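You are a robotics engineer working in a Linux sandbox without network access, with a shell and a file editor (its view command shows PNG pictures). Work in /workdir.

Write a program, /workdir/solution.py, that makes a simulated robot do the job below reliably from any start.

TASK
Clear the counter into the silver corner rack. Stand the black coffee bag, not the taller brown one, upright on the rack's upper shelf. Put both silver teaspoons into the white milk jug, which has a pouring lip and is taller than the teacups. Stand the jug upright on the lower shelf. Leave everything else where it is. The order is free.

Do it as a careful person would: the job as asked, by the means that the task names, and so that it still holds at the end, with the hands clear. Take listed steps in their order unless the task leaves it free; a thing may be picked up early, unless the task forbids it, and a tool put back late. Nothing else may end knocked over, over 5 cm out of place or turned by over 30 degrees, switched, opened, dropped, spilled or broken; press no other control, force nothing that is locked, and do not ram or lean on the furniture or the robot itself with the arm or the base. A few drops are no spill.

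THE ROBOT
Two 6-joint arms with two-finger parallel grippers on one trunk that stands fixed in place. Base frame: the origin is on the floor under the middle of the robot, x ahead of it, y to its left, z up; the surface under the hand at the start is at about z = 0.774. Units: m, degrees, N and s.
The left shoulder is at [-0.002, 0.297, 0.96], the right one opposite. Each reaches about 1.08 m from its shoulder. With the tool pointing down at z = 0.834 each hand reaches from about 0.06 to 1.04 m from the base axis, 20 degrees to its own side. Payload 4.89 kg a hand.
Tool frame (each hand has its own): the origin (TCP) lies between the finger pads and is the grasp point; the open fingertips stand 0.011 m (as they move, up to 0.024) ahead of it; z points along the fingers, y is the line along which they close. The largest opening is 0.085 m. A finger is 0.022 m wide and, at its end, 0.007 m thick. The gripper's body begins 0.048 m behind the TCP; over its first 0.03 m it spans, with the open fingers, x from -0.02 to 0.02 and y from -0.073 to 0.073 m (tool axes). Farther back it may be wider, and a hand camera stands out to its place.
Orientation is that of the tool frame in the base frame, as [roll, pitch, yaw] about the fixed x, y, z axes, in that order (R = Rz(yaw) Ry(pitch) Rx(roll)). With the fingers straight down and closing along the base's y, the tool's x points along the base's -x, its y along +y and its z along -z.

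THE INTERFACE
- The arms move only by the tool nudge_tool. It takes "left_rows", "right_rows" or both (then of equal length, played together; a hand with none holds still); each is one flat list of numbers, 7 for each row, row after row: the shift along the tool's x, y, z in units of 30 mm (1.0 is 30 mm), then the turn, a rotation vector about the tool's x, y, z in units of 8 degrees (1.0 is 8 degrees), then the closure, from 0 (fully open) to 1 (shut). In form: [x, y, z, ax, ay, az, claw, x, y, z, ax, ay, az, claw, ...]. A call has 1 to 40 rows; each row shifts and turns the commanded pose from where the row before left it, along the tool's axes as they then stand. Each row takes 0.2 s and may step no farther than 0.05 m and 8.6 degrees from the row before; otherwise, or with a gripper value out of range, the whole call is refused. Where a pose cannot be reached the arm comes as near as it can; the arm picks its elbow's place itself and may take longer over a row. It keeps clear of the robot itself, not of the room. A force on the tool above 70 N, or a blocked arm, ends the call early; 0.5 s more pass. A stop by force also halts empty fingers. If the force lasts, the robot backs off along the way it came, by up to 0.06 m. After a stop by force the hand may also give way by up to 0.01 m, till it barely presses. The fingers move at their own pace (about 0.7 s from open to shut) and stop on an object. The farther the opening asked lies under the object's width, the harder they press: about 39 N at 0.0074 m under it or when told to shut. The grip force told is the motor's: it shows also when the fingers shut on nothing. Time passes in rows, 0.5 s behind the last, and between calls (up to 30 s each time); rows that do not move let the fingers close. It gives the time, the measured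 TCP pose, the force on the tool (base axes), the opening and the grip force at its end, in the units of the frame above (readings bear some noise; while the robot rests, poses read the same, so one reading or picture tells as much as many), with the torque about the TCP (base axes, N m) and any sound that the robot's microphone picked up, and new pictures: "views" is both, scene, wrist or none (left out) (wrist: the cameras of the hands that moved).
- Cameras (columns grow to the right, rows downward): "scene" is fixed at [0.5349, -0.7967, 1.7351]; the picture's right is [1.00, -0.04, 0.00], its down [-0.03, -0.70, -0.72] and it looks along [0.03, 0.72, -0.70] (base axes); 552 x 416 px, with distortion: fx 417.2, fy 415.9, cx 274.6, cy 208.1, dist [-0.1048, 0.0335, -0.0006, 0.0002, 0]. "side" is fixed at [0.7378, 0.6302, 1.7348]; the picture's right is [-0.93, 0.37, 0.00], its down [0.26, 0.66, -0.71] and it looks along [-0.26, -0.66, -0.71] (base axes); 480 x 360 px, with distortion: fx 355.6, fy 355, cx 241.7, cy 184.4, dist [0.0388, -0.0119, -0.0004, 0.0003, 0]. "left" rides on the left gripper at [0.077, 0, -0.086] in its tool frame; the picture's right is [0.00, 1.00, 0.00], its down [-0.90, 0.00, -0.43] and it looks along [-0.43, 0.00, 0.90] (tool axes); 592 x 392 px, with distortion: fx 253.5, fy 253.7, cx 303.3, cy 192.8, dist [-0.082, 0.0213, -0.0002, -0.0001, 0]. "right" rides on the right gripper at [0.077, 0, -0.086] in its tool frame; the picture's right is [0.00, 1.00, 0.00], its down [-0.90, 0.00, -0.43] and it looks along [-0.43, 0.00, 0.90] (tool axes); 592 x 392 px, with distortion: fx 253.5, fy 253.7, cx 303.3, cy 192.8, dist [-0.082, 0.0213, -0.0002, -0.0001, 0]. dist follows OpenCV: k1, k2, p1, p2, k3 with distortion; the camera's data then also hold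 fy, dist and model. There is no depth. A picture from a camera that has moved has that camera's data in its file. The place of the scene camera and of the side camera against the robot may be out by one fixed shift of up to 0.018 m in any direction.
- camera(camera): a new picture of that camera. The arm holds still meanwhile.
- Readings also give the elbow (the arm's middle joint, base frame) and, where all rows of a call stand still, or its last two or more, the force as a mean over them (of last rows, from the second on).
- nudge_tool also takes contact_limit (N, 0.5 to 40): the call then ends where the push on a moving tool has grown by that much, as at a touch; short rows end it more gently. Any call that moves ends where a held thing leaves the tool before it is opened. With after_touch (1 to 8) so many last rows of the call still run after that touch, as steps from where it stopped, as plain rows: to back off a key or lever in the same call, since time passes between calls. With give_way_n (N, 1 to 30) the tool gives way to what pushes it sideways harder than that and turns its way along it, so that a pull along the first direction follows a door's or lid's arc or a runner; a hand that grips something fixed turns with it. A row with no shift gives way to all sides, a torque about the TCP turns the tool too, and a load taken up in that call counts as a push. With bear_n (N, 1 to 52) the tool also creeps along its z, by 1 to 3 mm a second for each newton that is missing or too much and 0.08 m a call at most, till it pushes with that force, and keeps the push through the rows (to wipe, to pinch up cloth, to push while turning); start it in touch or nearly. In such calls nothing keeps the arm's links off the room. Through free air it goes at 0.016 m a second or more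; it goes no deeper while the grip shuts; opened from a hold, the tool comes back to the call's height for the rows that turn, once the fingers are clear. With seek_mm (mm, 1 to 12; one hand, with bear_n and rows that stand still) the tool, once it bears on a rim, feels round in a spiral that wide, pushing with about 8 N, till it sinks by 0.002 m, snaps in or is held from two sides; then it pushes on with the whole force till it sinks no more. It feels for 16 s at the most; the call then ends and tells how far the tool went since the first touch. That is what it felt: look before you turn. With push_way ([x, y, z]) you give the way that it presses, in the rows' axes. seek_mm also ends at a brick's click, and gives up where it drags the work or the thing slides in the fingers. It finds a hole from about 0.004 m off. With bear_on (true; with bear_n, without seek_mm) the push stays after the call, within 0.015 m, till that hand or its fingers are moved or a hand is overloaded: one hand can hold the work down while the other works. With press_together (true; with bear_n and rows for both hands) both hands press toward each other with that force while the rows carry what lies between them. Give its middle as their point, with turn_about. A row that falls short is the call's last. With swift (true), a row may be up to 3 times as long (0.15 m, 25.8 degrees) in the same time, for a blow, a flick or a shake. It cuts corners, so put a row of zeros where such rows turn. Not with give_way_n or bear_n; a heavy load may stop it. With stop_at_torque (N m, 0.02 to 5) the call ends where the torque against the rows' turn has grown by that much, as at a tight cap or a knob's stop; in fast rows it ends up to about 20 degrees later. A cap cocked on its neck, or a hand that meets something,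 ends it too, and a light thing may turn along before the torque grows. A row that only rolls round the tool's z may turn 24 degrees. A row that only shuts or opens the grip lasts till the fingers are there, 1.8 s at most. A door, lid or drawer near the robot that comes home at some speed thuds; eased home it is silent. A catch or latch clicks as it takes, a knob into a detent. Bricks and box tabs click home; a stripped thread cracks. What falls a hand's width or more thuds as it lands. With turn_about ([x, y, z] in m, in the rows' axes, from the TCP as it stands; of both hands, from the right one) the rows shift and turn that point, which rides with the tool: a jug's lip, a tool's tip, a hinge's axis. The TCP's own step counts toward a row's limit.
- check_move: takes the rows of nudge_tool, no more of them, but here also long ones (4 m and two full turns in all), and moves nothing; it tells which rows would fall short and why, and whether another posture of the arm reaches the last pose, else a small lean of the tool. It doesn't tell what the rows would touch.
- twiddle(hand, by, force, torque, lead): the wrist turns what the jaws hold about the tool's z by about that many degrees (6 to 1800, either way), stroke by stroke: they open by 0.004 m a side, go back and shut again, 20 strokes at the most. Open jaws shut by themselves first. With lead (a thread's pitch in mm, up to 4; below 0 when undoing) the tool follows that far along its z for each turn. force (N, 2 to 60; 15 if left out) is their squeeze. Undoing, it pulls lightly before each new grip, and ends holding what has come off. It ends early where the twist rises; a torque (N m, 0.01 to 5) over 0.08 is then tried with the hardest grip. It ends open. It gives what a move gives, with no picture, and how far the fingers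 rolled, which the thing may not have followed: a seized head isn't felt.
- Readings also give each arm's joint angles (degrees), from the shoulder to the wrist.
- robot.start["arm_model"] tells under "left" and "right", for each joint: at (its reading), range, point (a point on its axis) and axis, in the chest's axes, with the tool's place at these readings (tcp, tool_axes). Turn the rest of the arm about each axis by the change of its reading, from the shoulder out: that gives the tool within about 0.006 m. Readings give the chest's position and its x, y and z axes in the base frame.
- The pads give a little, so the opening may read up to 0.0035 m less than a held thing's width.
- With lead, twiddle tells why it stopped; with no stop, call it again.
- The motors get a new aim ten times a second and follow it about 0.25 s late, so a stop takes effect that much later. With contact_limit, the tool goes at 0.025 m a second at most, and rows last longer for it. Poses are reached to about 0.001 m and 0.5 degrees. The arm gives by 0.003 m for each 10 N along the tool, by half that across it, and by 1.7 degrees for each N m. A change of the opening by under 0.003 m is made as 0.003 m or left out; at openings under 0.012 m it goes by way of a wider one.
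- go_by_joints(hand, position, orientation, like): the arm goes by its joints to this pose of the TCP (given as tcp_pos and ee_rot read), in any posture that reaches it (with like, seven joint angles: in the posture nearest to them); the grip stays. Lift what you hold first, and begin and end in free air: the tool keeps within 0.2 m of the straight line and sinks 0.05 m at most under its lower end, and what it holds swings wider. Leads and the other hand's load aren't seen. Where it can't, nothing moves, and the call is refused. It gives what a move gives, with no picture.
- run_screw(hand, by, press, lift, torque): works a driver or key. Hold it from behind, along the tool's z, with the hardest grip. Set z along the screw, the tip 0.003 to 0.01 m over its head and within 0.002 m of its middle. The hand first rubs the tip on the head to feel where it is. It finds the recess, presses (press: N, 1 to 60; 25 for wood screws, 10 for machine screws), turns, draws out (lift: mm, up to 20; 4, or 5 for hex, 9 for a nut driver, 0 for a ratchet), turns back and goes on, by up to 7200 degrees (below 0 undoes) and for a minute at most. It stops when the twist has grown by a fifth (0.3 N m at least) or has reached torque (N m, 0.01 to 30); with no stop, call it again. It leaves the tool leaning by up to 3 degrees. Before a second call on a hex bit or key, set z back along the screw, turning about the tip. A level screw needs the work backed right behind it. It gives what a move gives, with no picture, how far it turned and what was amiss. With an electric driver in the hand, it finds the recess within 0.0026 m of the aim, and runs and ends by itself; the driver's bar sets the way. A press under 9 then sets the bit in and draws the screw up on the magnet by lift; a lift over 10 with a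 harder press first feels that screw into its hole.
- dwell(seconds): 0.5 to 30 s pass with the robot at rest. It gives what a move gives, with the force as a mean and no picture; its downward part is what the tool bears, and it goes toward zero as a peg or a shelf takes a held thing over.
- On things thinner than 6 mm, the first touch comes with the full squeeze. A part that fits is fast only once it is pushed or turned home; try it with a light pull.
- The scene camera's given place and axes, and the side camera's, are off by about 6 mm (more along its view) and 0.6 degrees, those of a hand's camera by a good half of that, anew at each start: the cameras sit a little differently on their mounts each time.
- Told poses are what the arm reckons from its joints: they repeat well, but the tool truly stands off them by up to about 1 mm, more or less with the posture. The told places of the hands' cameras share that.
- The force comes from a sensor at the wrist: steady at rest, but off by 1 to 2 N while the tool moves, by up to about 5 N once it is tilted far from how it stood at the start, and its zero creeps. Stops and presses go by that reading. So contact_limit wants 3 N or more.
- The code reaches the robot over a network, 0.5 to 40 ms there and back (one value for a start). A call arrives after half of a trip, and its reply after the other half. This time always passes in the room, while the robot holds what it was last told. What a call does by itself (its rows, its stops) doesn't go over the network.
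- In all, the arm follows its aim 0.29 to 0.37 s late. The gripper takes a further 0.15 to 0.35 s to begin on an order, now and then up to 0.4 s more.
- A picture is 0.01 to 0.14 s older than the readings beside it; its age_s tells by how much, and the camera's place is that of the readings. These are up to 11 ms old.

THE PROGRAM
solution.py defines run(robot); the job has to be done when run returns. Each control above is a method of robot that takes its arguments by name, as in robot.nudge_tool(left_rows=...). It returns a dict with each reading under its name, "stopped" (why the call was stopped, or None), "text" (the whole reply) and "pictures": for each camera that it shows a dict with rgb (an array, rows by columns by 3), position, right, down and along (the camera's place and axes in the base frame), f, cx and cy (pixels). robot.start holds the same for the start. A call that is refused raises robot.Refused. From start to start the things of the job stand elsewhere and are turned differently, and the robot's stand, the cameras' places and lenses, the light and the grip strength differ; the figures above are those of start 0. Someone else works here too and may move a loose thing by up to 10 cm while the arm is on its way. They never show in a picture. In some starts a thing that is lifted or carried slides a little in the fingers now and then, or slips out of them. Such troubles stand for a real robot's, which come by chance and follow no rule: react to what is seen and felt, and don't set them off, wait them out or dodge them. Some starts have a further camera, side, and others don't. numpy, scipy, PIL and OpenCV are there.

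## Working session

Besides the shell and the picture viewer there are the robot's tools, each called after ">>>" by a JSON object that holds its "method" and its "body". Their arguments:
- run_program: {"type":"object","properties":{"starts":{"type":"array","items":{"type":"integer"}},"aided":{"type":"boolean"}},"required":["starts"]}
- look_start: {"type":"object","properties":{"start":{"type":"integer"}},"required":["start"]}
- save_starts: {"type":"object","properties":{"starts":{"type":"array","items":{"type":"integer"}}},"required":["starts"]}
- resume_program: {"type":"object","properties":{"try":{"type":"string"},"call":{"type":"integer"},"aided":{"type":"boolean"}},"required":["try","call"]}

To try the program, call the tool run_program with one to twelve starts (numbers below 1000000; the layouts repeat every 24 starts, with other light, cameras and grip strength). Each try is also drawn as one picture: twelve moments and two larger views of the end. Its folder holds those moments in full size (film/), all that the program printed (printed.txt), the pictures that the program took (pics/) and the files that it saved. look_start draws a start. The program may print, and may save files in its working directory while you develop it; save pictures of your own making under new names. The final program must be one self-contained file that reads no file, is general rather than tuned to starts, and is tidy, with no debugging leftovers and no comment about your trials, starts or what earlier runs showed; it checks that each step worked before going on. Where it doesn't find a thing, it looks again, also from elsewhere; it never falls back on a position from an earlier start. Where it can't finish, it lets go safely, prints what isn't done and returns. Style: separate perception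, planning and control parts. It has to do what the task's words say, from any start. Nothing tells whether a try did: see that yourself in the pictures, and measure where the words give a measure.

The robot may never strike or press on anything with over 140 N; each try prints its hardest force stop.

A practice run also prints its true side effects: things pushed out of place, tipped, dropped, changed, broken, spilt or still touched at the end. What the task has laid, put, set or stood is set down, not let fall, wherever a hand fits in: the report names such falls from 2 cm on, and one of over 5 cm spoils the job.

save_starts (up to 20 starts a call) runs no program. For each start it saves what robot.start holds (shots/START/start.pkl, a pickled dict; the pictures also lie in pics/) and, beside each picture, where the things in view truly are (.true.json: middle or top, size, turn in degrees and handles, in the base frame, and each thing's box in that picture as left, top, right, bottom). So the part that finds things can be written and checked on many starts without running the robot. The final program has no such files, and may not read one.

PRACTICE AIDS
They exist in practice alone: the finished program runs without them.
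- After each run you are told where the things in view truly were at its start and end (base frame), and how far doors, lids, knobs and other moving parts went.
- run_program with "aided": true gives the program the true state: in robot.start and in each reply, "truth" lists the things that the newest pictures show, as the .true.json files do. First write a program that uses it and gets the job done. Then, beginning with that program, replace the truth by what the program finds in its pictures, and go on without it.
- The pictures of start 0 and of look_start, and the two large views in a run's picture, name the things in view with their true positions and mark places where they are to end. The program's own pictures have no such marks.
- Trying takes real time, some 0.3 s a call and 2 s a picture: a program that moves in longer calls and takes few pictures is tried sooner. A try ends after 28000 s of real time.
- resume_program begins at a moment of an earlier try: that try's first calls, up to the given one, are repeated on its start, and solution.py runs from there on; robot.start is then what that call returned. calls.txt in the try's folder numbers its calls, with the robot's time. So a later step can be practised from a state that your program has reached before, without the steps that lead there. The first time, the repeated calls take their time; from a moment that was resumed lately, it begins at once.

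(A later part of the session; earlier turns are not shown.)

```bash
cd /workdir; cat dev/parts/25* dev/parts/30* dev/parts/32*
```

```text
# =============================================================================
# The robot's geometry
# =============================================================================

MAX_OPENING = 0.085
FINGER_HALF_WIDTH = 0.011
TOOL_DOWN = turn("y", 180.0)
HAND_CAMERA = shift(0.077, 0.0, -0.086) @ turn("y", -25.5) @ turn("z", 90.0)


def fingertip(opening):
    """How far the fingertips stand ahead of the TCP."""
    return math.sqrt(0.0571 ** 2 - (opening / 2 - 0.0055) ** 2) - 0.0328


def linkage(opening):
    """The (y, z) places of one finger's pivots: at the palm, at the pad, at the outer knuckle and at the crank."""
    half, tip = opening / 2, fingertip(opening)
    crank = math.radians(33.5) - math.asin((half - 0.0055) / 0.0571)
    return np.array([(0.0132, -0.0775), (half + 0.008, tip - 0.044), (half + 0.026, tip - 0.050),
                     (0.0306 + 0.0317 * math.cos(crank), -0.0835 + 0.0317 * math.sin(crank))])


def hand_parts(opening):
    """The front of the gripper as convex parts in the tool frame."""
    half, tip = opening / 2, fingertip(opening)
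    finger = [box((-0.011, 0.011), (half, half + 0.007), (tip - 0.038, tip)),
              box((-0.008, 0.008), (half, half + 0.014), (tip - 0.045, tip - 0.008)),
              np.vstack([box((-0.018, 0.018), (y - 0.005, y + 0.005), (z - 0.005, z + 0.005)) for y, z in linkage(opening)])]
    palm = np.vstack([box((-0.012, 0.012), (-0.02, 0.02), [-0.048]), box((-0.02, 0.02), (-0.04, 0.04), [-0.075])])
    return finger + [part * (1, -1, 1) for part in finger] + [palm]


def hand_balls(opening):
    """The gripper and its camera as balls (x, y, z, radius) in the tool frame; the pads' come first."""
    half, tip = opening / 2, fingertip(opening)
    palm, pad, knuckle, crank = linkage(opening)
    finger = [(x, half + 0.0035, tip - back, 0.004) for x in (-0.0075, 0.0075) for back in (0.0035, 0.013, 0.026)]
    finger += [(0.0, half + 0.0075, tip - 0.019, 0.007)]
    finger += [(x, y, z, 0.009) for x in (-0.01, 0.01) for y, z in (pad, (palm + pad) / 2, knuckle, (knuckle + crank) / 2, crank)]
    finger += [(0.0, 0.008, -0.068, 0.02), (0.0, 0.025, -0.088, 0.022), (-0.047, 0.012, -0.089, 0.013), (-0.047, 0.012, -0.109, 0.013)]
    balls = [(x, side * y, z, radius) for x, y, z, radius in finger for side in (1, -1)]
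    balls += [(*point, 0.012) for point in ring(0.029, -0.108, 8)]
    balls += [(0.0, 0.0, z, 0.042) for z in (-0.13, -0.16, -0.19)]
    return np.array(balls + [(0.082, 0.0, -0.097, 0.02), (0.055, 0.0, -0.112, 0.01)])


# Which of an arm's balls cover what.
PADS, HAND_BODY, CAMERA, WRIST, LINKS = slice(0, 14), slice(38, 55), slice(53, 55), slice(57, 60), slice(63, None)


class Kinematics:
    """One arm's closed-form kinematics, elbow up and wrist unflipped. The left arm mirrors the right."""

    def __init__(self, hand, model, chest):
        self.mirror = np.diag([1.0, 1.0 if hand == "right" else -1.0, 1.0, 1.0])
        base, shoulder, _, elbow, wrist1, wrist2, wrist3 = np.array(model["point"])
        across, outward = np.array(model["axis"])[[1, 5]]
        self.base = chest @ shift(*base) @ self.mirror
        self.upper = norm(np.cross(elbow - shoulder, across))
        self.fore = norm(np.cross(wrist1 - elbow, across))
        self.aside = abs((wrist2 - base) @ across)
        self.link = abs((wrist3 - wrist2) @ outward)
        self.tool = norm(np.cross(np.array(model["tcp"]) - wrist2, outward))
        self.limits = np.delete(np.array(model["range"]), 2, axis=0) + (4.0, -4.0)
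        self.limits[2:4, 0] = (12.0, 25.0)
        self.limits[4] = (18.0, 143.0)

    def frames(self, joints):
        q = np.moveaxis(np.asarray(joints, float), -1, 0)
        upper = self.base @ turn("z", q[0]) @ turn("y", q[1])
        fore = upper @ shift(z=self.upper) @ turn("y", q[2])
        wrist = fore @ shift(z=self.fore) @ turn("y", -q[3])
        tool = wrist @ shift(self.link, self.aside) @ turn("x", 90 - q[4]) @ TOOL_DOWN @ turn("z", q[5])
        return upper, fore, wrist, tool @ shift(z=self.tool) @ self.mirror

    def forward(self, joints):
        return self.frames(joints)[-1]

    def inverse(self, poses):
        """Joint angles for an array of tool poses; NaN where a pose is out of reach."""
        local = inv(self.base) @ poses @ self.mirror @ shift(z=-self.tool)
        x, y, z = np.moveaxis(local[..., :3, 3], -1, 0)
        with np.errstate(invalid="ignore"):
            radial = np.sqrt(x * x + y * y - self.aside ** 2)
            pan = np.degrees(np.arctan2(y, x) - np.arctan2(self.aside, radial))
            local = turn("z", -pan) @ local
            swing = np.degrees(np.arccos(local[..., 1, 2]))
            pitch = np.arctan2(-local[..., 0, 2], -local[..., 2, 2])
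            radial, z = radial - self.link * np.cos(pitch), z + self.link * np.sin(pitch)
            bend = np.arccos((radial ** 2 + z ** 2 - self.upper ** 2 - self.fore ** 2) / (2 * self.upper * self.fore))
        lean = np.arctan2(radial, z) - np.arctan2(self.fore * np.sin(bend), self.upper + self.fore * np.cos(bend))
        lean, bend, pitch = np.degrees([lean, bend, pitch])
        rest = np.swapaxes(turn("y", pitch) @ turn("x", 90 - swing) @ TOOL_DOWN, -1, -2) @ local
        roll = np.degrees(np.arctan2(rest[..., 1, 0], rest[..., 0, 0]))
        joints = np.stack([pan, lean, bend, wrap(lean + bend - pitch - 100) + 100, swing, roll], axis=-1)
        allowed = ((joints >= self.limits[:, 0]) & (joints <= self.limits[:, 1])).all(-1, keepdims=True)
        return np.where(allowed, joints, np.nan)

    def strain(self, joints):
        """A cost that grows as joints near their limits."""
        room = np.minimum(joints - self.limits[:, 0], self.limits[:, 1] - joints)
        return (np.clip(1 - room / 20.0, 0, 1) ** 2).sum(-1)

    def balls(self, joints, opening):
        """Centres and radii of the balls that cover the hand and, with a margin, the arm."""
        upper, fore, wrist, tool = self.frames(joints)
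        links = [(tool, hand_balls(opening)),
                 (tool, [(0, 0, z - self.tool, 0.055) for z in (0.01, -0.035)]),
                 (wrist, [(0, y, 0, 0.058) for y in (-0.01, 0.04, 0.085)]),
                 (wrist, [(x, self.aside, 0, 0.055) for x in (-0.035, 0.005, 0.05)]),
                 (fore, [(0, 0.007, z, 0.06) for z in np.linspace(0.05, self.fore - 0.05, 6)]),
                 (fore, [(0, y, 0, 0.075) for y in (0.01, 0.08, 0.15)]),
                 (upper, [(0, 0.138, z, 0.07) for z in np.linspace(0.2, self.upper - 0.07, 3)])]
        centres = np.concatenate([apply(frame, np.array(balls)[:, :3]) for frame, balls in links], axis=-2)
        return centres, np.concatenate([np.array(balls)[:, 3] for _, balls in links])


# =============================================================================
# Perception: pictures and outlines
# =============================================================================

def blur(image, sigma):
    return cv2.GaussianBlur(image, (0, 0), sigma)


def disc(radius):
    return cv2.getStructuringElement(cv2.MORPH_ELLIPSE, (2 * radius + 1, 2 * radius + 1))


def sample(image, pixels, outside=0.0):
    """The image's interpolated values at an array of (column, row) places."""
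    places = np.asarray(pixels, np.float32).reshape(-1, 2)
    rows = np.resize(places, (len(places) // 1024 + 1, 1024, 2))
    values = cv2.remap(image, rows, None, cv2.INTER_LINEAR, borderValue=(outside,) * 4)
    return values.reshape((-1,) + image.shape[2:])[:len(places)].reshape(np.shape(pixels)[:-1] + image.shape[2:])


def told_pose(picture):
    axes = np.c_[picture["right"], picture["down"], picture["along"]]
    return make_pose(Rotation.from_matrix(axes).as_matrix(), picture["position"])


class View:
    """A picture with its camera's pose. `clear` is 1 where the robot does not hide the room."""

    def __init__(self, picture, pose):
        rgb = np.asarray(picture["rgb"], np.float32)
        self.pose = pose
        self.focal = np.array([picture["f"], picture.get("fy", picture["f"])])
        self.centre = np.array([picture["cx"], picture["cy"]]) - 0.5
        self.distortion = np.asarray(picture.get("dist", np.zeros(5)), float)
        self.clear = np.ones(rgb.shape[:2], np.float32)
        grey = rgb.mean(2)
        low, high = np.percentile(grey[::4, ::4], (50, 85))
        self.colour = rgb / np.maximum(rgb[(grey >= low) & (grey <= high)].mean(0), 1.0)
        self.grey = self.colour.mean(2)

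    @property
    def eye(self):
        return self.pose[:3, 3]

    def project(self, points):
        """Pixels of base-frame points; those beside or behind the camera land far outside."""
        local = (points - self.eye) @ self.pose[:3, :3]
        depth = np.maximum(local[..., 2], 1e-3)
        x, y = local[..., 0] / depth, local[..., 1] / depth
        k1, k2, p1, p2, k3 = self.distortion
        r2 = np.minimum(x * x + y * y, 3.0)
        gain = 1 + r2 * (k1 + r2 * (k2 + r2 * k3)) + 2 * np.clip(p1 * y + p2 * x, -0.1, 0.1)
        return np.stack([x * gain + p2 * r2, y * gain + p1 * r2], -1).clip(-20, 20) * self.focal + self.centre

    def sees(self, points):
        return sample(self.clear, self.project(points)) > 0.99

    def cover(self, parts):
        """The mask of what convex parts, given in the base frame, cover."""
        mask = np.zeros(self.grey.shape, np.uint8)
        for part in parts:
            ahead = part[(part - self.eye) @ self.pose[:3, 2] > 0.01]
            if len(ahead) > 2:
                hull = cv2.convexHull(np.round(self.project(ahead) * 16).astype(np.int32))
                cv2.fillConvexPoly(mask, hull, 1, shift=4)
        return mask

    @cached_property
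    def slope(self):
        """The brightness gradient per pixel, relative to the brightness there."""
        level = np.log(blur(self.grey, 0.8) + 0.5) * 1.5
        return np.dstack([cv2.Sobel(level, -1, 1, 0, scale=0.125), cv2.Sobel(level, -1, 0, 1, scale=0.125)])


@dataclass
class Outline:
    """Places where a thing shows an edge in one view."""
    points: np.ndarray    # in the thing's frame
    normals: np.ndarray   # outward, in the picture
    inner: np.ndarray     # on the edge of its mouth, not on its silhouette

    def __getitem__(self, keep):
        return Outline(self.points[keep], self.normals[keep], self.inner[keep])


def trace(view, pose, corners, spacing):
    """Evenly spaced points round a convex part's silhouette, their normals, and its sides as lines."""
    pixels = view.project(apply(pose, corners))
    hull = cv2.convexHull(pixels.astype(np.float32), returnPoints=False)[:, 0]
    hull = np.r_[hull, hull[0]]
    sides = np.diff(pixels[hull], axis=0)
    normals = unit(sides)[:, ::-1] * (1, -1)
    ends = np.r_[0.0, np.cumsum(norm(sides, axis=1) + 1e-9)]
    along = np.arange(spacing / 2, ends[-1], max(spacing, ends[-1] / 400))
    side = np.searchsorted(ends, along) - 1
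    share = ((along - ends[side]) / np.diff(ends)[side])[:, None]
    points = corners[hull[side]] * (1 - share) + corners[hull[side + 1]] * share
    return points, normals[side], np.c_[normals, -(normals * pixels[hull[:-1]]).sum(1)]


def outline(view, shape, pose, spacing=2.5):
    """The edges that a shape in this pose would show."""
    traces = [trace(view, pose, part, spacing) for part in shape.parts]
    points, normals = (np.vstack([t[k] for t in traces]) for k in (0, 1))
    beside = view.project(apply(pose, points)) + 0.8 * normals
    keep = np.all([(beside @ lines[:, :2].T + lines[:, 2]).max(1) > 0 for _, _, lines in traces], axis=0)
    if len(traces) > 1:
        points, normals = points[keep], normals[keep]
    count = len(points)
    if shape.mouth is not None and unit(view.eye - apply(pose, shape.mouth.mean(0))) @ pose[:3, 2] > 0.25:
        more = trace(view, pose, shape.mouth, spacing)
        points, normals = np.vstack([points, more[0]]), np.vstack([normals, more[1]])
    return Outline(points, normals, np.arange(len(points)) >= count)


def nearest_edges(view, pixels, normals, polarity, reach):
    """Search along each normal for an edge: its offset in pixels and a weight from 0 to 1.

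    Polarity is 1 where it is brighter outside, -1 where it is darker and 0 where either may be.
    """
    offsets = span(reach + 0.5, 0.5)
    places = pixels[:, None] + offsets[:, None] * normals[:, None]
    rise = (sample(view.slope, places) * normals[:, None]).sum(-1)
    polarity = np.reshape(polarity, (-1, 1))
    strength = np.abs(rise) * (1 - np.abs(polarity) * (rise * polarity < 0))
    before, here, after = strength[:, :-2], strength[:, 1:-1], strength[:, 2:]
    peak = (here >= before) & (here > after) & (sample(view.clear, places)[:, 1:-1] > 0.99)
    merit = peak * here ** 2 / (here ** 2 + 0.03 ** 2)
    best = (np.arange(len(pixels)), (merit * here ** 0.3 * np.exp(-(offsets[1:-1] / reach) ** 2)).argmax(1))
    bend = np.minimum(before[best] - 2 * here[best] + after[best], -1e-6)
    return offsets[best[1] + 1] + np.clip(0.25 * (before[best] - after[best]) / bend, -0.25, 0.25), merit[best]


def edge_equations(view, pose_of, values, edges, polarity, reach):
    """Normal equations that draw an outline, placed by pose_of(values), onto the picture's edges."""
    pixels = view.project(apply(pose_of(values), edges.points))
    miss, weight = nearest_edges(view, pixels, edges.normals, polarity, reach)
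    moved = view.project(apply(np.array([pose_of(values + step) for step in 0.01 * np.eye(len(values))]), edges.points))
    jacobian = ((moved - pixels) * edges.normals).sum(-1) / 0.01
    weight = weight / (1 + (miss / (0.3 * reach)) ** 2)
    return (jacobian * weight) @ jacobian.T, (jacobian * weight) @ miss


# =============================================================================
# Perception: the hand cameras' mounts and the rack
# =============================================================================

# Straight stretches of the open gripper's outline as its own camera sees it (one half, tool frame).
GRIPPER_EDGES = np.array([
    [(11.0, -46.38, 7.61), (11.0, -41.57, 7.36)], [(5.12, -42.5, 10.6), (-8.8, -42.5, 10.07)],
    [(-10.08, -42.5, 8.07), (-10.3, -42.5, -23.07)], [(7.66, -55.61, -21.69), (7.56, -55.59, -2.05)],
    [(17.34, -28.03, -50.81), (17.47, -19.82, -60.4)], [(10.83, -13.39, -48.7), (10.62, -6.92, -48.67)],
    [(10.76, -5.45, -49.33), (10.78, -0.21, -50.7)], [(8.46, -18.95, -51.24), (8.72, -15.9, -50.11)],
    [(8.33, -22.72, -54.19), (8.53, -20.58, -52.32)], [(7.72, -64.61, -33.02), (8.13, -59.6, -31.52)],
    [(12.68, -71.34, -57.12), (12.74, -72.92, -44.03)], [(12.56, -68.83, -34.79), (13.22, -62.28, -35.79)],
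    [(12.79, -55.67, -33.6), (12.59, -53.91, -29.71)]]) / 1000
MOUNT_SPREAD = np.array([0.003, 0.003, 0.003, 0.25, 0.25, 0.25])
ROUGH_COUNTER_HEIGHT = 0.774
FLOWER_RADIUS = 0.0145


def find_mount(pictures):
    """A hand camera's true pose in the tool frame, from pictures of its open gripper."""
    view = View({**pictures[0], "rgb": np.mean([p["rgb"] for p in pictures], axis=0)}, HAND_CAMERA)
    stretches = np.vstack([GRIPPER_EDGES, GRIPPER_EDGES[:, ::-1] * (1, -1, 1)])
    points = np.linspace(stretches[:, 0], stretches[:, 1], 8, axis=1)
    normals = unit(np.gradient(view.project(points), axis=1))[..., ::-1] * (1, -1)
    edges = Outline(points.reshape(-1, 3), normals.reshape(-1, 2), np.zeros(points.size // 3, bool))

    def seeming(values):
        return twist(values * MOUNT_SPREAD)

    offsets, few = lattice(*[span(0.012, 0.0012)] * 3).reshape(-1, 1, 3), edges[::3]
    rise = (sample(blur(view.slope, 1.5), view.project(few.points + offsets)) * few.normals).sum(-1)
    values = np.r_[offsets[np.clip(rise, 0, 0.1).sum(1).argmax(), 0], 0, 0, 0] / MOUNT_SPREAD
    for reach in (5, 4, 3, 2, 2, 2):
        matrix, pull = edge_equations(view, seeming, values, edges, 1, reach)
        values = values + np.linalg.solve(matrix + 0.5 * np.eye(6), pull - 0.5 * values)
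    return inv(seeming(values)) @ HAND_CAMERA


def flower_match(patch, step):
    """How much each place of a straightened patch looks like one of the rack's dark flowers."""
    radius = norm(lattice(*[span(0.023, step)] * 2), axis=-1)
    flower = blur(((radius > 0.003) & (radius < FLOWER_RADIUS)).astype(np.float32), 0.0025 / step)
    flower = (flower.mean() - flower) / flower.std() / flower.size
    patch = blur(np.log(patch + 0.2), 0.002 / step)
    variance = cv2.blur(patch ** 2, flower.shape) - cv2.blur(patch, flower.shape) ** 2
    return cv2.filter2D(patch, -1, flower) / np.sqrt(np.maximum(variance, 0) + 0.02 ** 2)


def spot_rack(view):
    """The rack's most likely pose by the pattern of flowers in one view."""
    step = 0.004
    places = lattice(np.arange(0.2, 1.4, step), span(1.0, step), [ROUGH_COUNTER_HEIGHT + SHELF_HEIGHTS["lower"]])[:, :, 0]
    match = flower_match(sample(view.grey, view.project(places), 1.0), step) * view.sees(places)
    match = cv2.dilate(np.clip(match - 0.4, 0, 1), disc(1))
    border = 40
    padded, (rows, columns) = np.pad(match, border), match.shape
    best_score, best_pose = -1.0, None
    for yaw in range(0, 360, 3):
        cells = np.round(FLOWERS @ turn("z", yaw)[:2, :2].T / step).astype(int) + border
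        votes = sum(padded[i:i + rows, j:j + columns] for i, j in cells)
        if votes.max() > best_score:
            x, y, _ = places.reshape(-1, 3)[votes.argmax()]
            best_score, best_pose = votes.max(), shift(x, y, ROUGH_COUNTER_HEIGHT) @ turn("z", yaw)
    return best_pose


def sight_flowers(view, rack, reach):
    """The lower shelf's flowers that show near where this rack pose puts them, and their pixels."""
    step, points, pixels = 0.001, [], []
    around = lattice(*[span(reach + 0.023, step)] * 2, [0.0])[:, :, 0]
    near = norm(around, axis=-1) <= reach
    for flower in np.c_[FLOWERS, np.full(len(FLOWERS), SHELF_HEIGHTS["lower"])]:
        places = view.project(apply(rack, flower + around))
        match = flower_match(sample(view.grey, places, 1.0), step) * near
        if match.max() > 0.72 and sample(view.clear, places).min() > 0.99:
            points.append(flower)
            pixels.append(np.average(places.reshape(-1, 2), 0, np.clip(match - match.max() + 0.05, 0, 1).ravel()))
    return np.reshape(points, (-1, 3)), np.reshape(pixels, (-1, 2))


def fit_rack(views, rack, height_spread):
    """Refine the rack's pose; also gives how many flower sightings agree with it."""
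    start, agreeing = rack, 0
    for reach in (0.02, 0.008):
        sightings = [(view, *sight_flowers(view, rack, reach)) for view in views]

        def moved(values):
            return start @ shift(*values[:3] / 1000) @ turn("z", values[3])

        def misses(values):
            pixels = [view.project(apply(moved(values), points)) - seen for view, points, seen in sightings]
            return np.r_[np.vstack(pixels).ravel(), values[2] / 1000 / height_spread]

        fit = least_squares(misses, np.zeros(4), loss="soft_l1", f_scale=0.5)
        rack, agreeing = moved(fit.x), int((norm(fit.fun[:-1].reshape(-1, 2), axis=1) < 1.5).sum())
    return rack, agreeing


def find_rack(hand_views, fixed_views):
    """The rack's pose, which also gives the counter's height, or None."""
    guesses = []
    for guess in map(spot_rack, hand_views + fixed_views):
        if all(gap(guess, other)[0] > 0.015 for other in guesses):
            guesses.append(guess)
    rack, agreeing = max((fit_rack(hand_views, guess, 0.02) for guess in guesses), key=lambda fit: fit[1])
    return rack if agreeing >= 10 else None
```

```bash
cd /workdir; cat dev/parts/50* dev/parts/55*
```

```text
# =============================================================================
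# Planning: free space, paths and viewpoints
# =============================================================================

FAR = 0.08          # distances beyond this do not matter
WANTED_ROOM = 0.035


@dataclass(eq=False)
class Thing:
    shape: Shape
    pose: np.ndarray

    @property
    def middle(self):
        return apply(self.pose, self.shape.middle)

    def distance(self, points):
        result = np.full(points.shape[:-1], FAR)
        corners = apply(self.pose, self.shape.corners)
        near = ((points > corners.min(0) - FAR) & (points < corners.max(0) + FAR)).all(-1)
        result[near] = self.shape.distance(apply(inv(self.pose), points[near]))
        return result


@dataclass
class Scene:
    """What is known of the room."""
    counter: float = ROUGH_COUNTER_HEIGHT
    wall: np.ndarray = None          # a pose on the wall whose x axis points into it
    things: list = field(default_factory=list)
    clutter: DistanceField = None    # to whatever else stands on the counter
    unusable: DistanceField = None   # to whatever is not bare counter

    def without(self, *things):
        return replace(self, things=[thing for thing in self.things if thing not in things])

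    def distance(self, points):
        """The distance to the nearest obstacle other than the counter's top."""
        x, y, z = np.moveaxis(points, -1, 0)
        beam = np.maximum(x - 0.17, z - 0.80)
        mast = np.hypot(x + 0.06, y) - 0.07
        result = np.minimum(np.minimum(beam, mast), FAR)
        if self.wall is not None:
            result = np.minimum(result, (self.wall[:3, 3] - points) @ self.wall[:3, 0])
        if self.clutter is not None:
            low = z < self.counter + 0.2
            result[low] = np.minimum(result[low], self.clutter(points[low]))
        for thing in self.things:
            result = np.minimum(result, thing.distance(points))
        return result


@dataclass
class Space:
    """The scene as one arm meets it, with the other arm standing still."""
    scene: Scene
    arm: Kinematics
    other: tuple = None   # the other arm's balls

    def without(self, *things):
        return replace(self, scene=self.scene.without(*things))

    def room(self, joints, opening, load=None):
        """The least clearance of the arm, and of a load's points (tool frame), for an array of postures."""
        result = np.full(joints.shape[:-1], -1.0)
        valid = ~np.isnan(joints).any(-1)
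        postures = joints[valid]
        if len(postures):
            batches = np.array_split(postures, len(postures) // 2000 + 1)
            result[valid] = np.concatenate([self._room(batch, opening, load) for batch in batches])
        return result

    def _room(self, joints, opening, load):
        centres, radii = self.arm.balls(joints, opening)
        room = self.scene.distance(centres)
        room = np.where(room < FAR, room - radii, FAR)
        above = centres[..., 2] - self.scene.counter - radii
        above[:, PADS] += 0.02

        def some(which):
            return centres[:, which], radii[which]

        room = np.min([np.minimum(room, above).min(1),
                       ball_gap(*some(HAND_BODY), *some(LINKS)),
                       ball_gap(*some(CAMERA), *some(WRIST)),
                       ball_gap(*some(slice(LINKS.start)), self.arm.base[None, :3, 3], np.array([0.195]))], axis=0)
        if self.other is not None:
            room = np.minimum(room, ball_gap(*some(slice(PADS.stop, None, 2)), *self.other) - 0.06)
        if load is not None:
            points = apply(self.arm.forward(joints), load)
            room = np.minimum(room, np.minimum(self.scene.distance(points), points[..., 2] - self.scene.counter + 0.01).min(1))
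        return room


def ball_gap(centres, radii, other_centres, other_radii):
    """The least gap between two sets of balls, for an array of such sets."""
    between = centres[..., :, None, :] - other_centres[..., None, :, :]
    return (np.sqrt(np.einsum("...i,...i", between, between)) - radii[:, None] - other_radii).min((-1, -2))


def find_path(start, goal, room, low, high):
    """Waypoints from start to goal that keep clear, or None (two random trees, then shortcuts).

    The coordinates are scaled to act like metres; room(points) gives the clearance at each.
    """
    ends = np.array([start, goal])
    end_room = room(ends)
    rng = np.random.default_rng(0)

    def free(a, b):
        points = np.linspace(a, b, int(norm(b - a) / 0.012) + 2)
        eased = (end_room - 0.004 + 0.12 * norm(points[:, None] - ends, axis=2)).min(1)
        return bool((room(points) >= np.minimum(eased, WANTED_ROOM)).all())

    def grow(tree, target, reach):
        route = min(tree, key=lambda route: norm(route[-1] - target))
        way = target - route[-1]
        point = route[-1] + way * min(1.0, reach / max(norm(way), 1e-9))
        if not free(route[-1], point):
            return False
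        tree.append(route + [point])
        return True

    if end_room.min() <= -1.0:
        return None
    if free(start, goal):
        return [start, goal]
    trees = [[start]], [[goal]]
    for attempt in range(500):
        one, two = trees[attempt % 2], trees[1 - attempt % 2]
        if grow(one, rng.uniform(low, high), rng.choice([0.05, 0.12, 0.25])) and grow(two, one[-1][-1], np.inf):
            break
    else:
        return None
    path = trees[0][-1] + trees[1][-1][-2::-1]
    for _ in range(12):
        for i in range(len(path) - 2, 0, -1):
            if free(path[i - 1], path[i + 1]):
                del path[i]
                continue
            between = path[i - 1] + rng.uniform() * (path[i + 1] - path[i - 1])
            point = path[i] + rng.uniform(0.0, 0.6, len(start)) * (between - path[i])
            if free(path[i - 1], point) and free(point, path[i + 1]):
                path[i] = point
    return path


JOINT_LEVERS = np.radians([0.7, 0.7, 0.5, 0.3, 0.3, 0.12])


def plan_travel(space, start, goal, opening, load=None):
    """Legs of tool poses that take the arm from one posture to another, or None."""
    low = np.maximum(np.minimum(start, goal) - 35, space.arm.limits[:, 0])
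    high = np.minimum(np.maximum(start, goal) + 35, space.arm.limits[:, 1])
    path = find_path(start * JOINT_LEVERS, goal * JOINT_LEVERS, lambda points: space.room(points / JOINT_LEVERS, opening, load),
                     low * JOINT_LEVERS, high * JOINT_LEVERS)
    return path and [space.arm.forward(np.linspace(a, b, int(norm(b - a) / 0.01) + 2) / JOINT_LEVERS)
                     for a, b in zip(path, path[1:])]


def plan_level_carry(space, start, goal, opening, load):
    """Legs of tool poses from start to goal that turn a load about the vertical alone, or None."""
    lever = math.radians(0.2)
    joints = space.arm.inverse(np.array([start, goal]))
    if np.isnan(joints).any():
        return None
    change = goal[:3, :3] @ start[:3, :3].T
    swing = (joints[1] - joints[0]) @ (1, 0, 0, 0, 0, -1) * space.arm.mirror[1, 1]
    yaw = swing + wrap(bearing((change[0, 0] + change[1, 1], change[1, 0] - change[0, 1])) - swing)

    def poses(points):
        result = turn("z", points[:, 3] / lever) @ start
        result[:, :3, 3] = points[:, :3]
        return result

    ends = np.array([np.r_[start[:3, 3], 0.0], np.r_[goal[:3, 3], yaw * lever]])
    path = find_path(*ends, lambda points: space.room(space.arm.inverse(poses(points)), opening, load),
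                     ends.min(0) - (0.2, 0.2, 0.0, 0.1), ends.max(0) + (0.2, 0.2, 0.15, 0.1))
    if path is None:
        return None
    legs = [poses(np.linspace(a, b, int(norm(b - a) / 0.01) + 2)) for a, b in zip(path, path[1:])]
    return legs + [glide(legs[-1][-1], goal)]


def aim_camera(target, azimuth, slant, distance, roll):
    """Tool poses that show the target in the part of the picture that the fingers leave free."""
    back = np.zeros(np.shape(distance) + (4, 4)) + np.eye(4)
    back[..., 2, 3] = -distance
    towards = shift(*target) @ turn("z", azimuth) @ turn("y", 180.0 + slant)
    return towards @ back @ turn("z", roll) @ turn("x", -13.0) @ inv(HAND_CAMERA)


def plan_viewpoints(space, joints, opening, marks, distance, slant, subject=None, earlier=()):
    """(cost, posture) for looks at the marks, best first, from other directions than earlier eyes."""
    target = marks.mean(0)
    options = lattice(np.arange(0.0, 360.0, 20.0), np.arange(5.0, 70.0, 12.0), distance * np.array([1.0, 1.25, 1.6]),
                      np.arange(0.0, 360.0, 90.0)).reshape(-1, 4)
    tools = aim_camera(target, *options.T)
    postures = space.arm.inverse(tools)
    keep = space.room(postures, opening) > 0.03
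    options, postures, eyes = options[keep], postures[keep], (tools[keep] @ HAND_CAMERA)[:, :3, 3]
    rays = marks[:, None] + np.linspace(0.05, 0.95, 60)[:, None] * (eyes[:, None, None] - marks[:, None])
    hidden = (replace(space.scene.without(subject), clutter=None).distance(rays).min(-1) < 0.004).mean(-1)
    cost = (4 * hidden + np.abs(options[:, 1] - slant) / 25 + 2 * (options[:, 2] / distance - 1)
            + 1.2 * norm((postures - joints) * JOINT_LEVERS, axis=1) + 0.5 * space.arm.strain(postures))
    for eye in earlier:
        apart = np.degrees(np.arccos(np.clip(unit(eyes - target) @ unit(eye - target), -1, 1)))
        cost += 3 * np.clip(1 - apart / 45, 0, 1)
    return [(cost[i], postures[i]) for i in np.argsort(cost)[:5]]



# =============================================================================
# Planning: grips, places and transfers
# =============================================================================

LEAST_ROOM = 0.004
BACK_OFF = 0.09     # how far behind a grip the hand stops to look
BAG_LEAN = shift(y=0.037)


@dataclass
class Grips:
    """Ways to hold a thing, as tool poses in its frame."""
    poses: np.ndarray     # while it is carried
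    entries: np.ndarray   # the way in, up to where the fingers shut
    exits: np.ndarray     # the way out, from where they open
    costs: np.ndarray
    width: float          # the opening once the fingers have shut
    opening: float        # the opening on the way in and out

    def __getitem__(self, keep):
        return Grips(self.poses[keep], self.entries[keep], self.exits[keep], self.costs[keep], self.width, self.opening)


@dataclass
class Places:
    """Poses in which a thing is taken or left, each with the shifts by which it is carried clear."""
    poses: np.ndarray
    costs: np.ndarray
    ways: np.ndarray

    def __getitem__(self, keep):
        return Places(self.poses[keep], self.costs[keep], self.ways[keep])


def columns(rows):
    return [np.array(column) for column in zip(*rows)]


def straight_in(pose):
    return [pose @ shift(z=-back) for back in np.linspace(BACK_OFF, 0.0, 4)]


def plain_grip(pose, cost):
    return pose, straight_in(pose), straight_in(pose)[::-1], cost


def fits_hand(shape, pose, opening):
    balls = hand_balls(opening)[PADS.stop:]
    return (shape.distance(apply(pose, balls[:, :3])) - balls[:, 3]).min() > 0.002


def bag_pinches():
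    """(pose, cost) of pinches on the middle of the straightened bag's top, slanting along its edge."""
    for slant, roll in itertools.product(range(-60, 61, 5), (0, 180)):
        attitude = turn("y", slant) @ TOOL_DOWN @ turn("z", roll)
        depth = 0.046 * math.cos(math.radians(slant)) - 0.008 * math.sin(math.radians(abs(slant)))
        yield shift(-0.006 * attitude[0, 2], -0.005, BAG_TOP[2] - depth) @ attitude, (slant / 35) ** 2


def bag_grips():
    """The top is pinched where it leans, straightened before the lift, and leant again before it is let go."""
    rows = []
    for (pinch, cost), first, then in itertools.product(bag_pinches(), (-14, 0, 14), (-14, 0, 14)):
        entry, pose = (make_pose((turn("x", lean) @ pinch)[:3, :3], pinch[:3, 3]) for lean in (first, then))
        rows.append((pose, straight_in(BAG_LEAN @ entry), straight_in(BAG_LEAN @ pose)[::-1],
                     cost + ((first + 5) / 20) ** 2 + ((then + 5) / 15) ** 2))
    return Grips(*columns(rows), width=0.001, opening=0.064)


def bag_hooks():
    """For a bag with little room at its front: one fingertip dips behind its top and draws that back first."""
    rows = []
    fingertip_at = shift(0.0, -MAX_OPENING / 2, 0.0)
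    for (pose, cost), lean in itertools.product(bag_pinches(), (25, 45)):
        lowest = pose[:3, :3] @ (-FINGER_HALF_WIDTH * np.sign(np.round(pose[2, 0], 3)), 0.0, fingertip(MAX_OPENING))
        hand = fingertip_at @ make_pose(pose[:3, :3], -lowest)
        stages = [(-0.03, 0.07, lean), (0.012, 0.012, lean), (0.012, -0.016, lean), (-0.014, -0.018, lean / 2)]
        entry = [shift(*BAG_TOP) @ shift(0.0, y, z) @ turn("x", angle) @ hand for y, z, angle in stages]
        rows.append((pose, entry + [shift(y=-0.015) @ pose], straight_in(BAG_LEAN @ pose)[::-1], cost + 4))
    return Grips(*columns(rows), width=0.001, opening=MAX_OPENING)


def jug_grips():
    """Grips on the body from the side, with the handle pointing away from the hand."""
    rows = []
    for yaw, pitch, roll, height in itertools.product(range(-45, 46, 15), (22, 30, 38, 50, 62), (0, 180), (0.05, 0.064, 0.078)):
        pose = shift(z=height) @ turn("z", yaw) @ turn("y", 90 + pitch) @ turn("z", roll)
        if fits_hand(FULL_JUG, pose, MAX_OPENING):
            rows.append(plain_grip(pose, (yaw / 50) ** 2 + 30 * abs(height - 0.064)))
    return Grips(*columns(rows), width=0.07, opening=MAX_OPENING)


def spoon_grips():
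    """Pinches on the stem where it arches off the counter. Those nearer its end reach into the jug."""
    near_end = itertools.product([-0.026], (5, 12, 20, 28, 35), [0], [0])
    near_middle = itertools.product([-0.005], (-30, -15, 0, 15, 30), (-14, 0, 14), (0, 180))
    rows = []
    for along, lean, skew, roll in itertools.chain(near_end, near_middle):
        attitude = turn("x", skew) @ turn("y", -lean) @ turn("x", 180.0) @ turn("z", roll)
        tips = apply(attitude, box((-FINGER_HALF_WIDTH, FINGER_HALF_WIDTH), (-0.016, 0.016), [fingertip(0.008)]))
        lowest = attitude[:3, :3] @ (-FINGER_HALF_WIDTH * np.sign(np.round(attitude[2, 0], 3)), 0.0, fingertip(0.008))
        pose = shift(along - lowest[0], -lowest[1], 0.001 - tips[:, 2].min()) @ attitude
        rows.append(plain_grip(pose, (lean / 40) ** 2 + abs(skew) / 5 + roll / 180))
    return Grips(*columns(rows), width=0.0075, opening=0.018)


def on_counter(poses, costs=0.0):
    poses = np.reshape(poses, (-1, 4, 4))
    return Places(poses, np.zeros(len(poses)) + costs, np.tile([0 * UP, 0.07 * UP], (len(poses), 1, 1)))


def on_shelf(rack, level, shape):
    """Upright poses on a shelf; things come down onto the upper one and in over the rim to the lower."""
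    over = (RIM_HEIGHT + 0.022) * UP
    outward = [rack[:3, :3] @ turn("z", yaw)[:3, 0] for yaw in (205, 225, 245)]
    ways = [[0 * UP, over + 0.02 * UP]] if level == "upper" else [[0 * UP, over, over + 0.19 * way] for way in outward]
    rows = []
    for x, y, yaw, way in itertools.product((-0.036, -0.018, 0.0), (-0.036, -0.018, 0.0), range(0, 360, 15), ways):
        rows.append((rack @ shift(x, y, SHELF_HEIGHTS[level]) @ turn("z", yaw), 15 * math.hypot(x, y), way))
    return Places(*columns(rows))


def in_jug(jug):
    """Poses of a spoon that stands on its bowl in the jug, leaning away from the hand."""
    rows = []
    for yaw, lean in itertools.product(range(0, 360, 10), (4, 10, 16)):
        pose = jug @ shift(z=0.05) @ turn("z", yaw) @ turn("y", 90 - lean) @ shift(-0.026, 0.0, -0.007)
        rows.append((pose, (lean / 12) ** 2, [0 * UP, 0.115 * UP]))
    return Places(*columns(rows))


def stopovers(scene, thing):
    """Poses on bare counter, near and far, where a thing can be put down to be gripped anew."""
    spots = lattice(np.arange(0.3, 1.0, 0.02), span(0.6, 0.02), [scene.counter]).reshape(-1, 3)
    room = np.minimum(scene.unusable(spots), np.where(scene.distance(spots) < FAR, 0.0, 1.0))
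    spots = spots[room > 0.085]
    costs = 4 * norm(spots - thing.pose[:3, 3], axis=1) + crowding(room[room > 0.085] - 0.07)
    chosen = []
    for index in np.argsort(costs):
        if all(norm(spots[index] - spots[other]) > 0.09 for other in chosen):
            chosen.append(index)
    options = list(itertools.product(chosen[:12], range(0, 360, 30)))
    return on_counter([shift(*spots[i]) @ turn("z", yaw) for i, yaw in options], [costs[i] for i, _ in options])


def crowding(room):
    """The cost of a clearance."""
    return np.where(room > LEAST_ROOM, (0.02 / np.maximum(room, LEAST_ROOM)) ** 2, np.inf)


def way_samples(ways):
    """Shifts along each way, sample by sample."""
    legs = zip(np.moveaxis(ways, 1, 0), np.moveaxis(ways, 1, 0)[1:])
    return np.concatenate([np.linspace(a, b, math.ceil(norm(b - a, axis=1).max() / 0.035) + 1)[1:] for a, b in legs])


def fitting_places(scene, shape, places):
    """The places to which the thing itself can be brought, with the cost of how tight that is."""
    points = apply(places.poses, shape.skin)
    room = scene.distance(points[:, shape.skin[:, 2] > 0.03]).min(1)
    for offset in way_samples(places.ways):
        keep = room > LEAST_ROOM
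        room[keep] = np.minimum(room[keep], scene.distance(points[keep] + offset[keep, None]).min(1))
    return replace(places, costs=places.costs + crowding(room))[room > LEAST_ROOM]


def access(space, grips, places, paths):
    """For each place and grip, the cost of the open hand's path there and of carrying the thing clear."""
    room = np.full((len(places.poses), len(grips.poses)), FAR)
    strain = np.zeros_like(room)
    stops = [(tools, 0 * places.ways[:, 0], grips.opening) for tools in np.moveaxis(paths, 1, 0)]
    stops += [(grips.poses, offset, grips.width) for offset in way_samples(places.ways)] if room.size else []
    for tools, offset, opening in stops:
        i, j = np.nonzero(room > LEAST_ROOM)
        poses = places.poses[i] @ tools[j]
        poses[:, :3, 3] += offset[i]
        joints = space.arm.inverse(poses)
        room[i, j] = np.minimum(room[i, j], space.room(joints, opening))
        strain[i, j] = np.fmax(strain[i, j], space.arm.strain(joints))
    return places.costs[:, None] + crowding(room) + 2 * strain


def taking(space, grips, places):
    return access(space, grips, places, grips.entries) + grips.costs


def leaving(space, grips, places):
    return access(space, grips, places, grips.exits)


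@dataclass
class Transfer:
    cost: float
    hand: str = None
    grip: Grips = None    # a single one
    goal: Places = None


def plan_transfer(spaces, grips, source, goal):
    """The best hand and grip to bring a thing from its source to one of the goal's places."""
    best = Transfer(np.inf)
    for hand, space in spaces.items():
        costs = taking(space, grips, source)[0]
        order = np.argsort(costs)[:min(80, np.isfinite(costs).sum())]
        costs = costs[order] + leaving(space, grips[order], goal).min(0, initial=np.inf)
        if costs.min(initial=np.inf) < best.cost:
            best = Transfer(costs.min(), hand, grips[order[[costs.argmin()]]], goal)
    return best


def leading_on(spaces, grips, places, goal):
    """The places from which a thing can be brought on to the goal, with the cost of that."""
    costs = np.full(len(places.poses), np.inf)
    for space in spaces.values():
        onward = leaving(space, grips, goal).min(0, initial=np.inf)
        order = np.argsort(onward + grips.costs)[:12]
        costs = np.minimum(costs, (taking(space, grips[order], places) + onward[order]).min(1))
    return replace(places, costs=costs)[np.isfinite(costs)]
```

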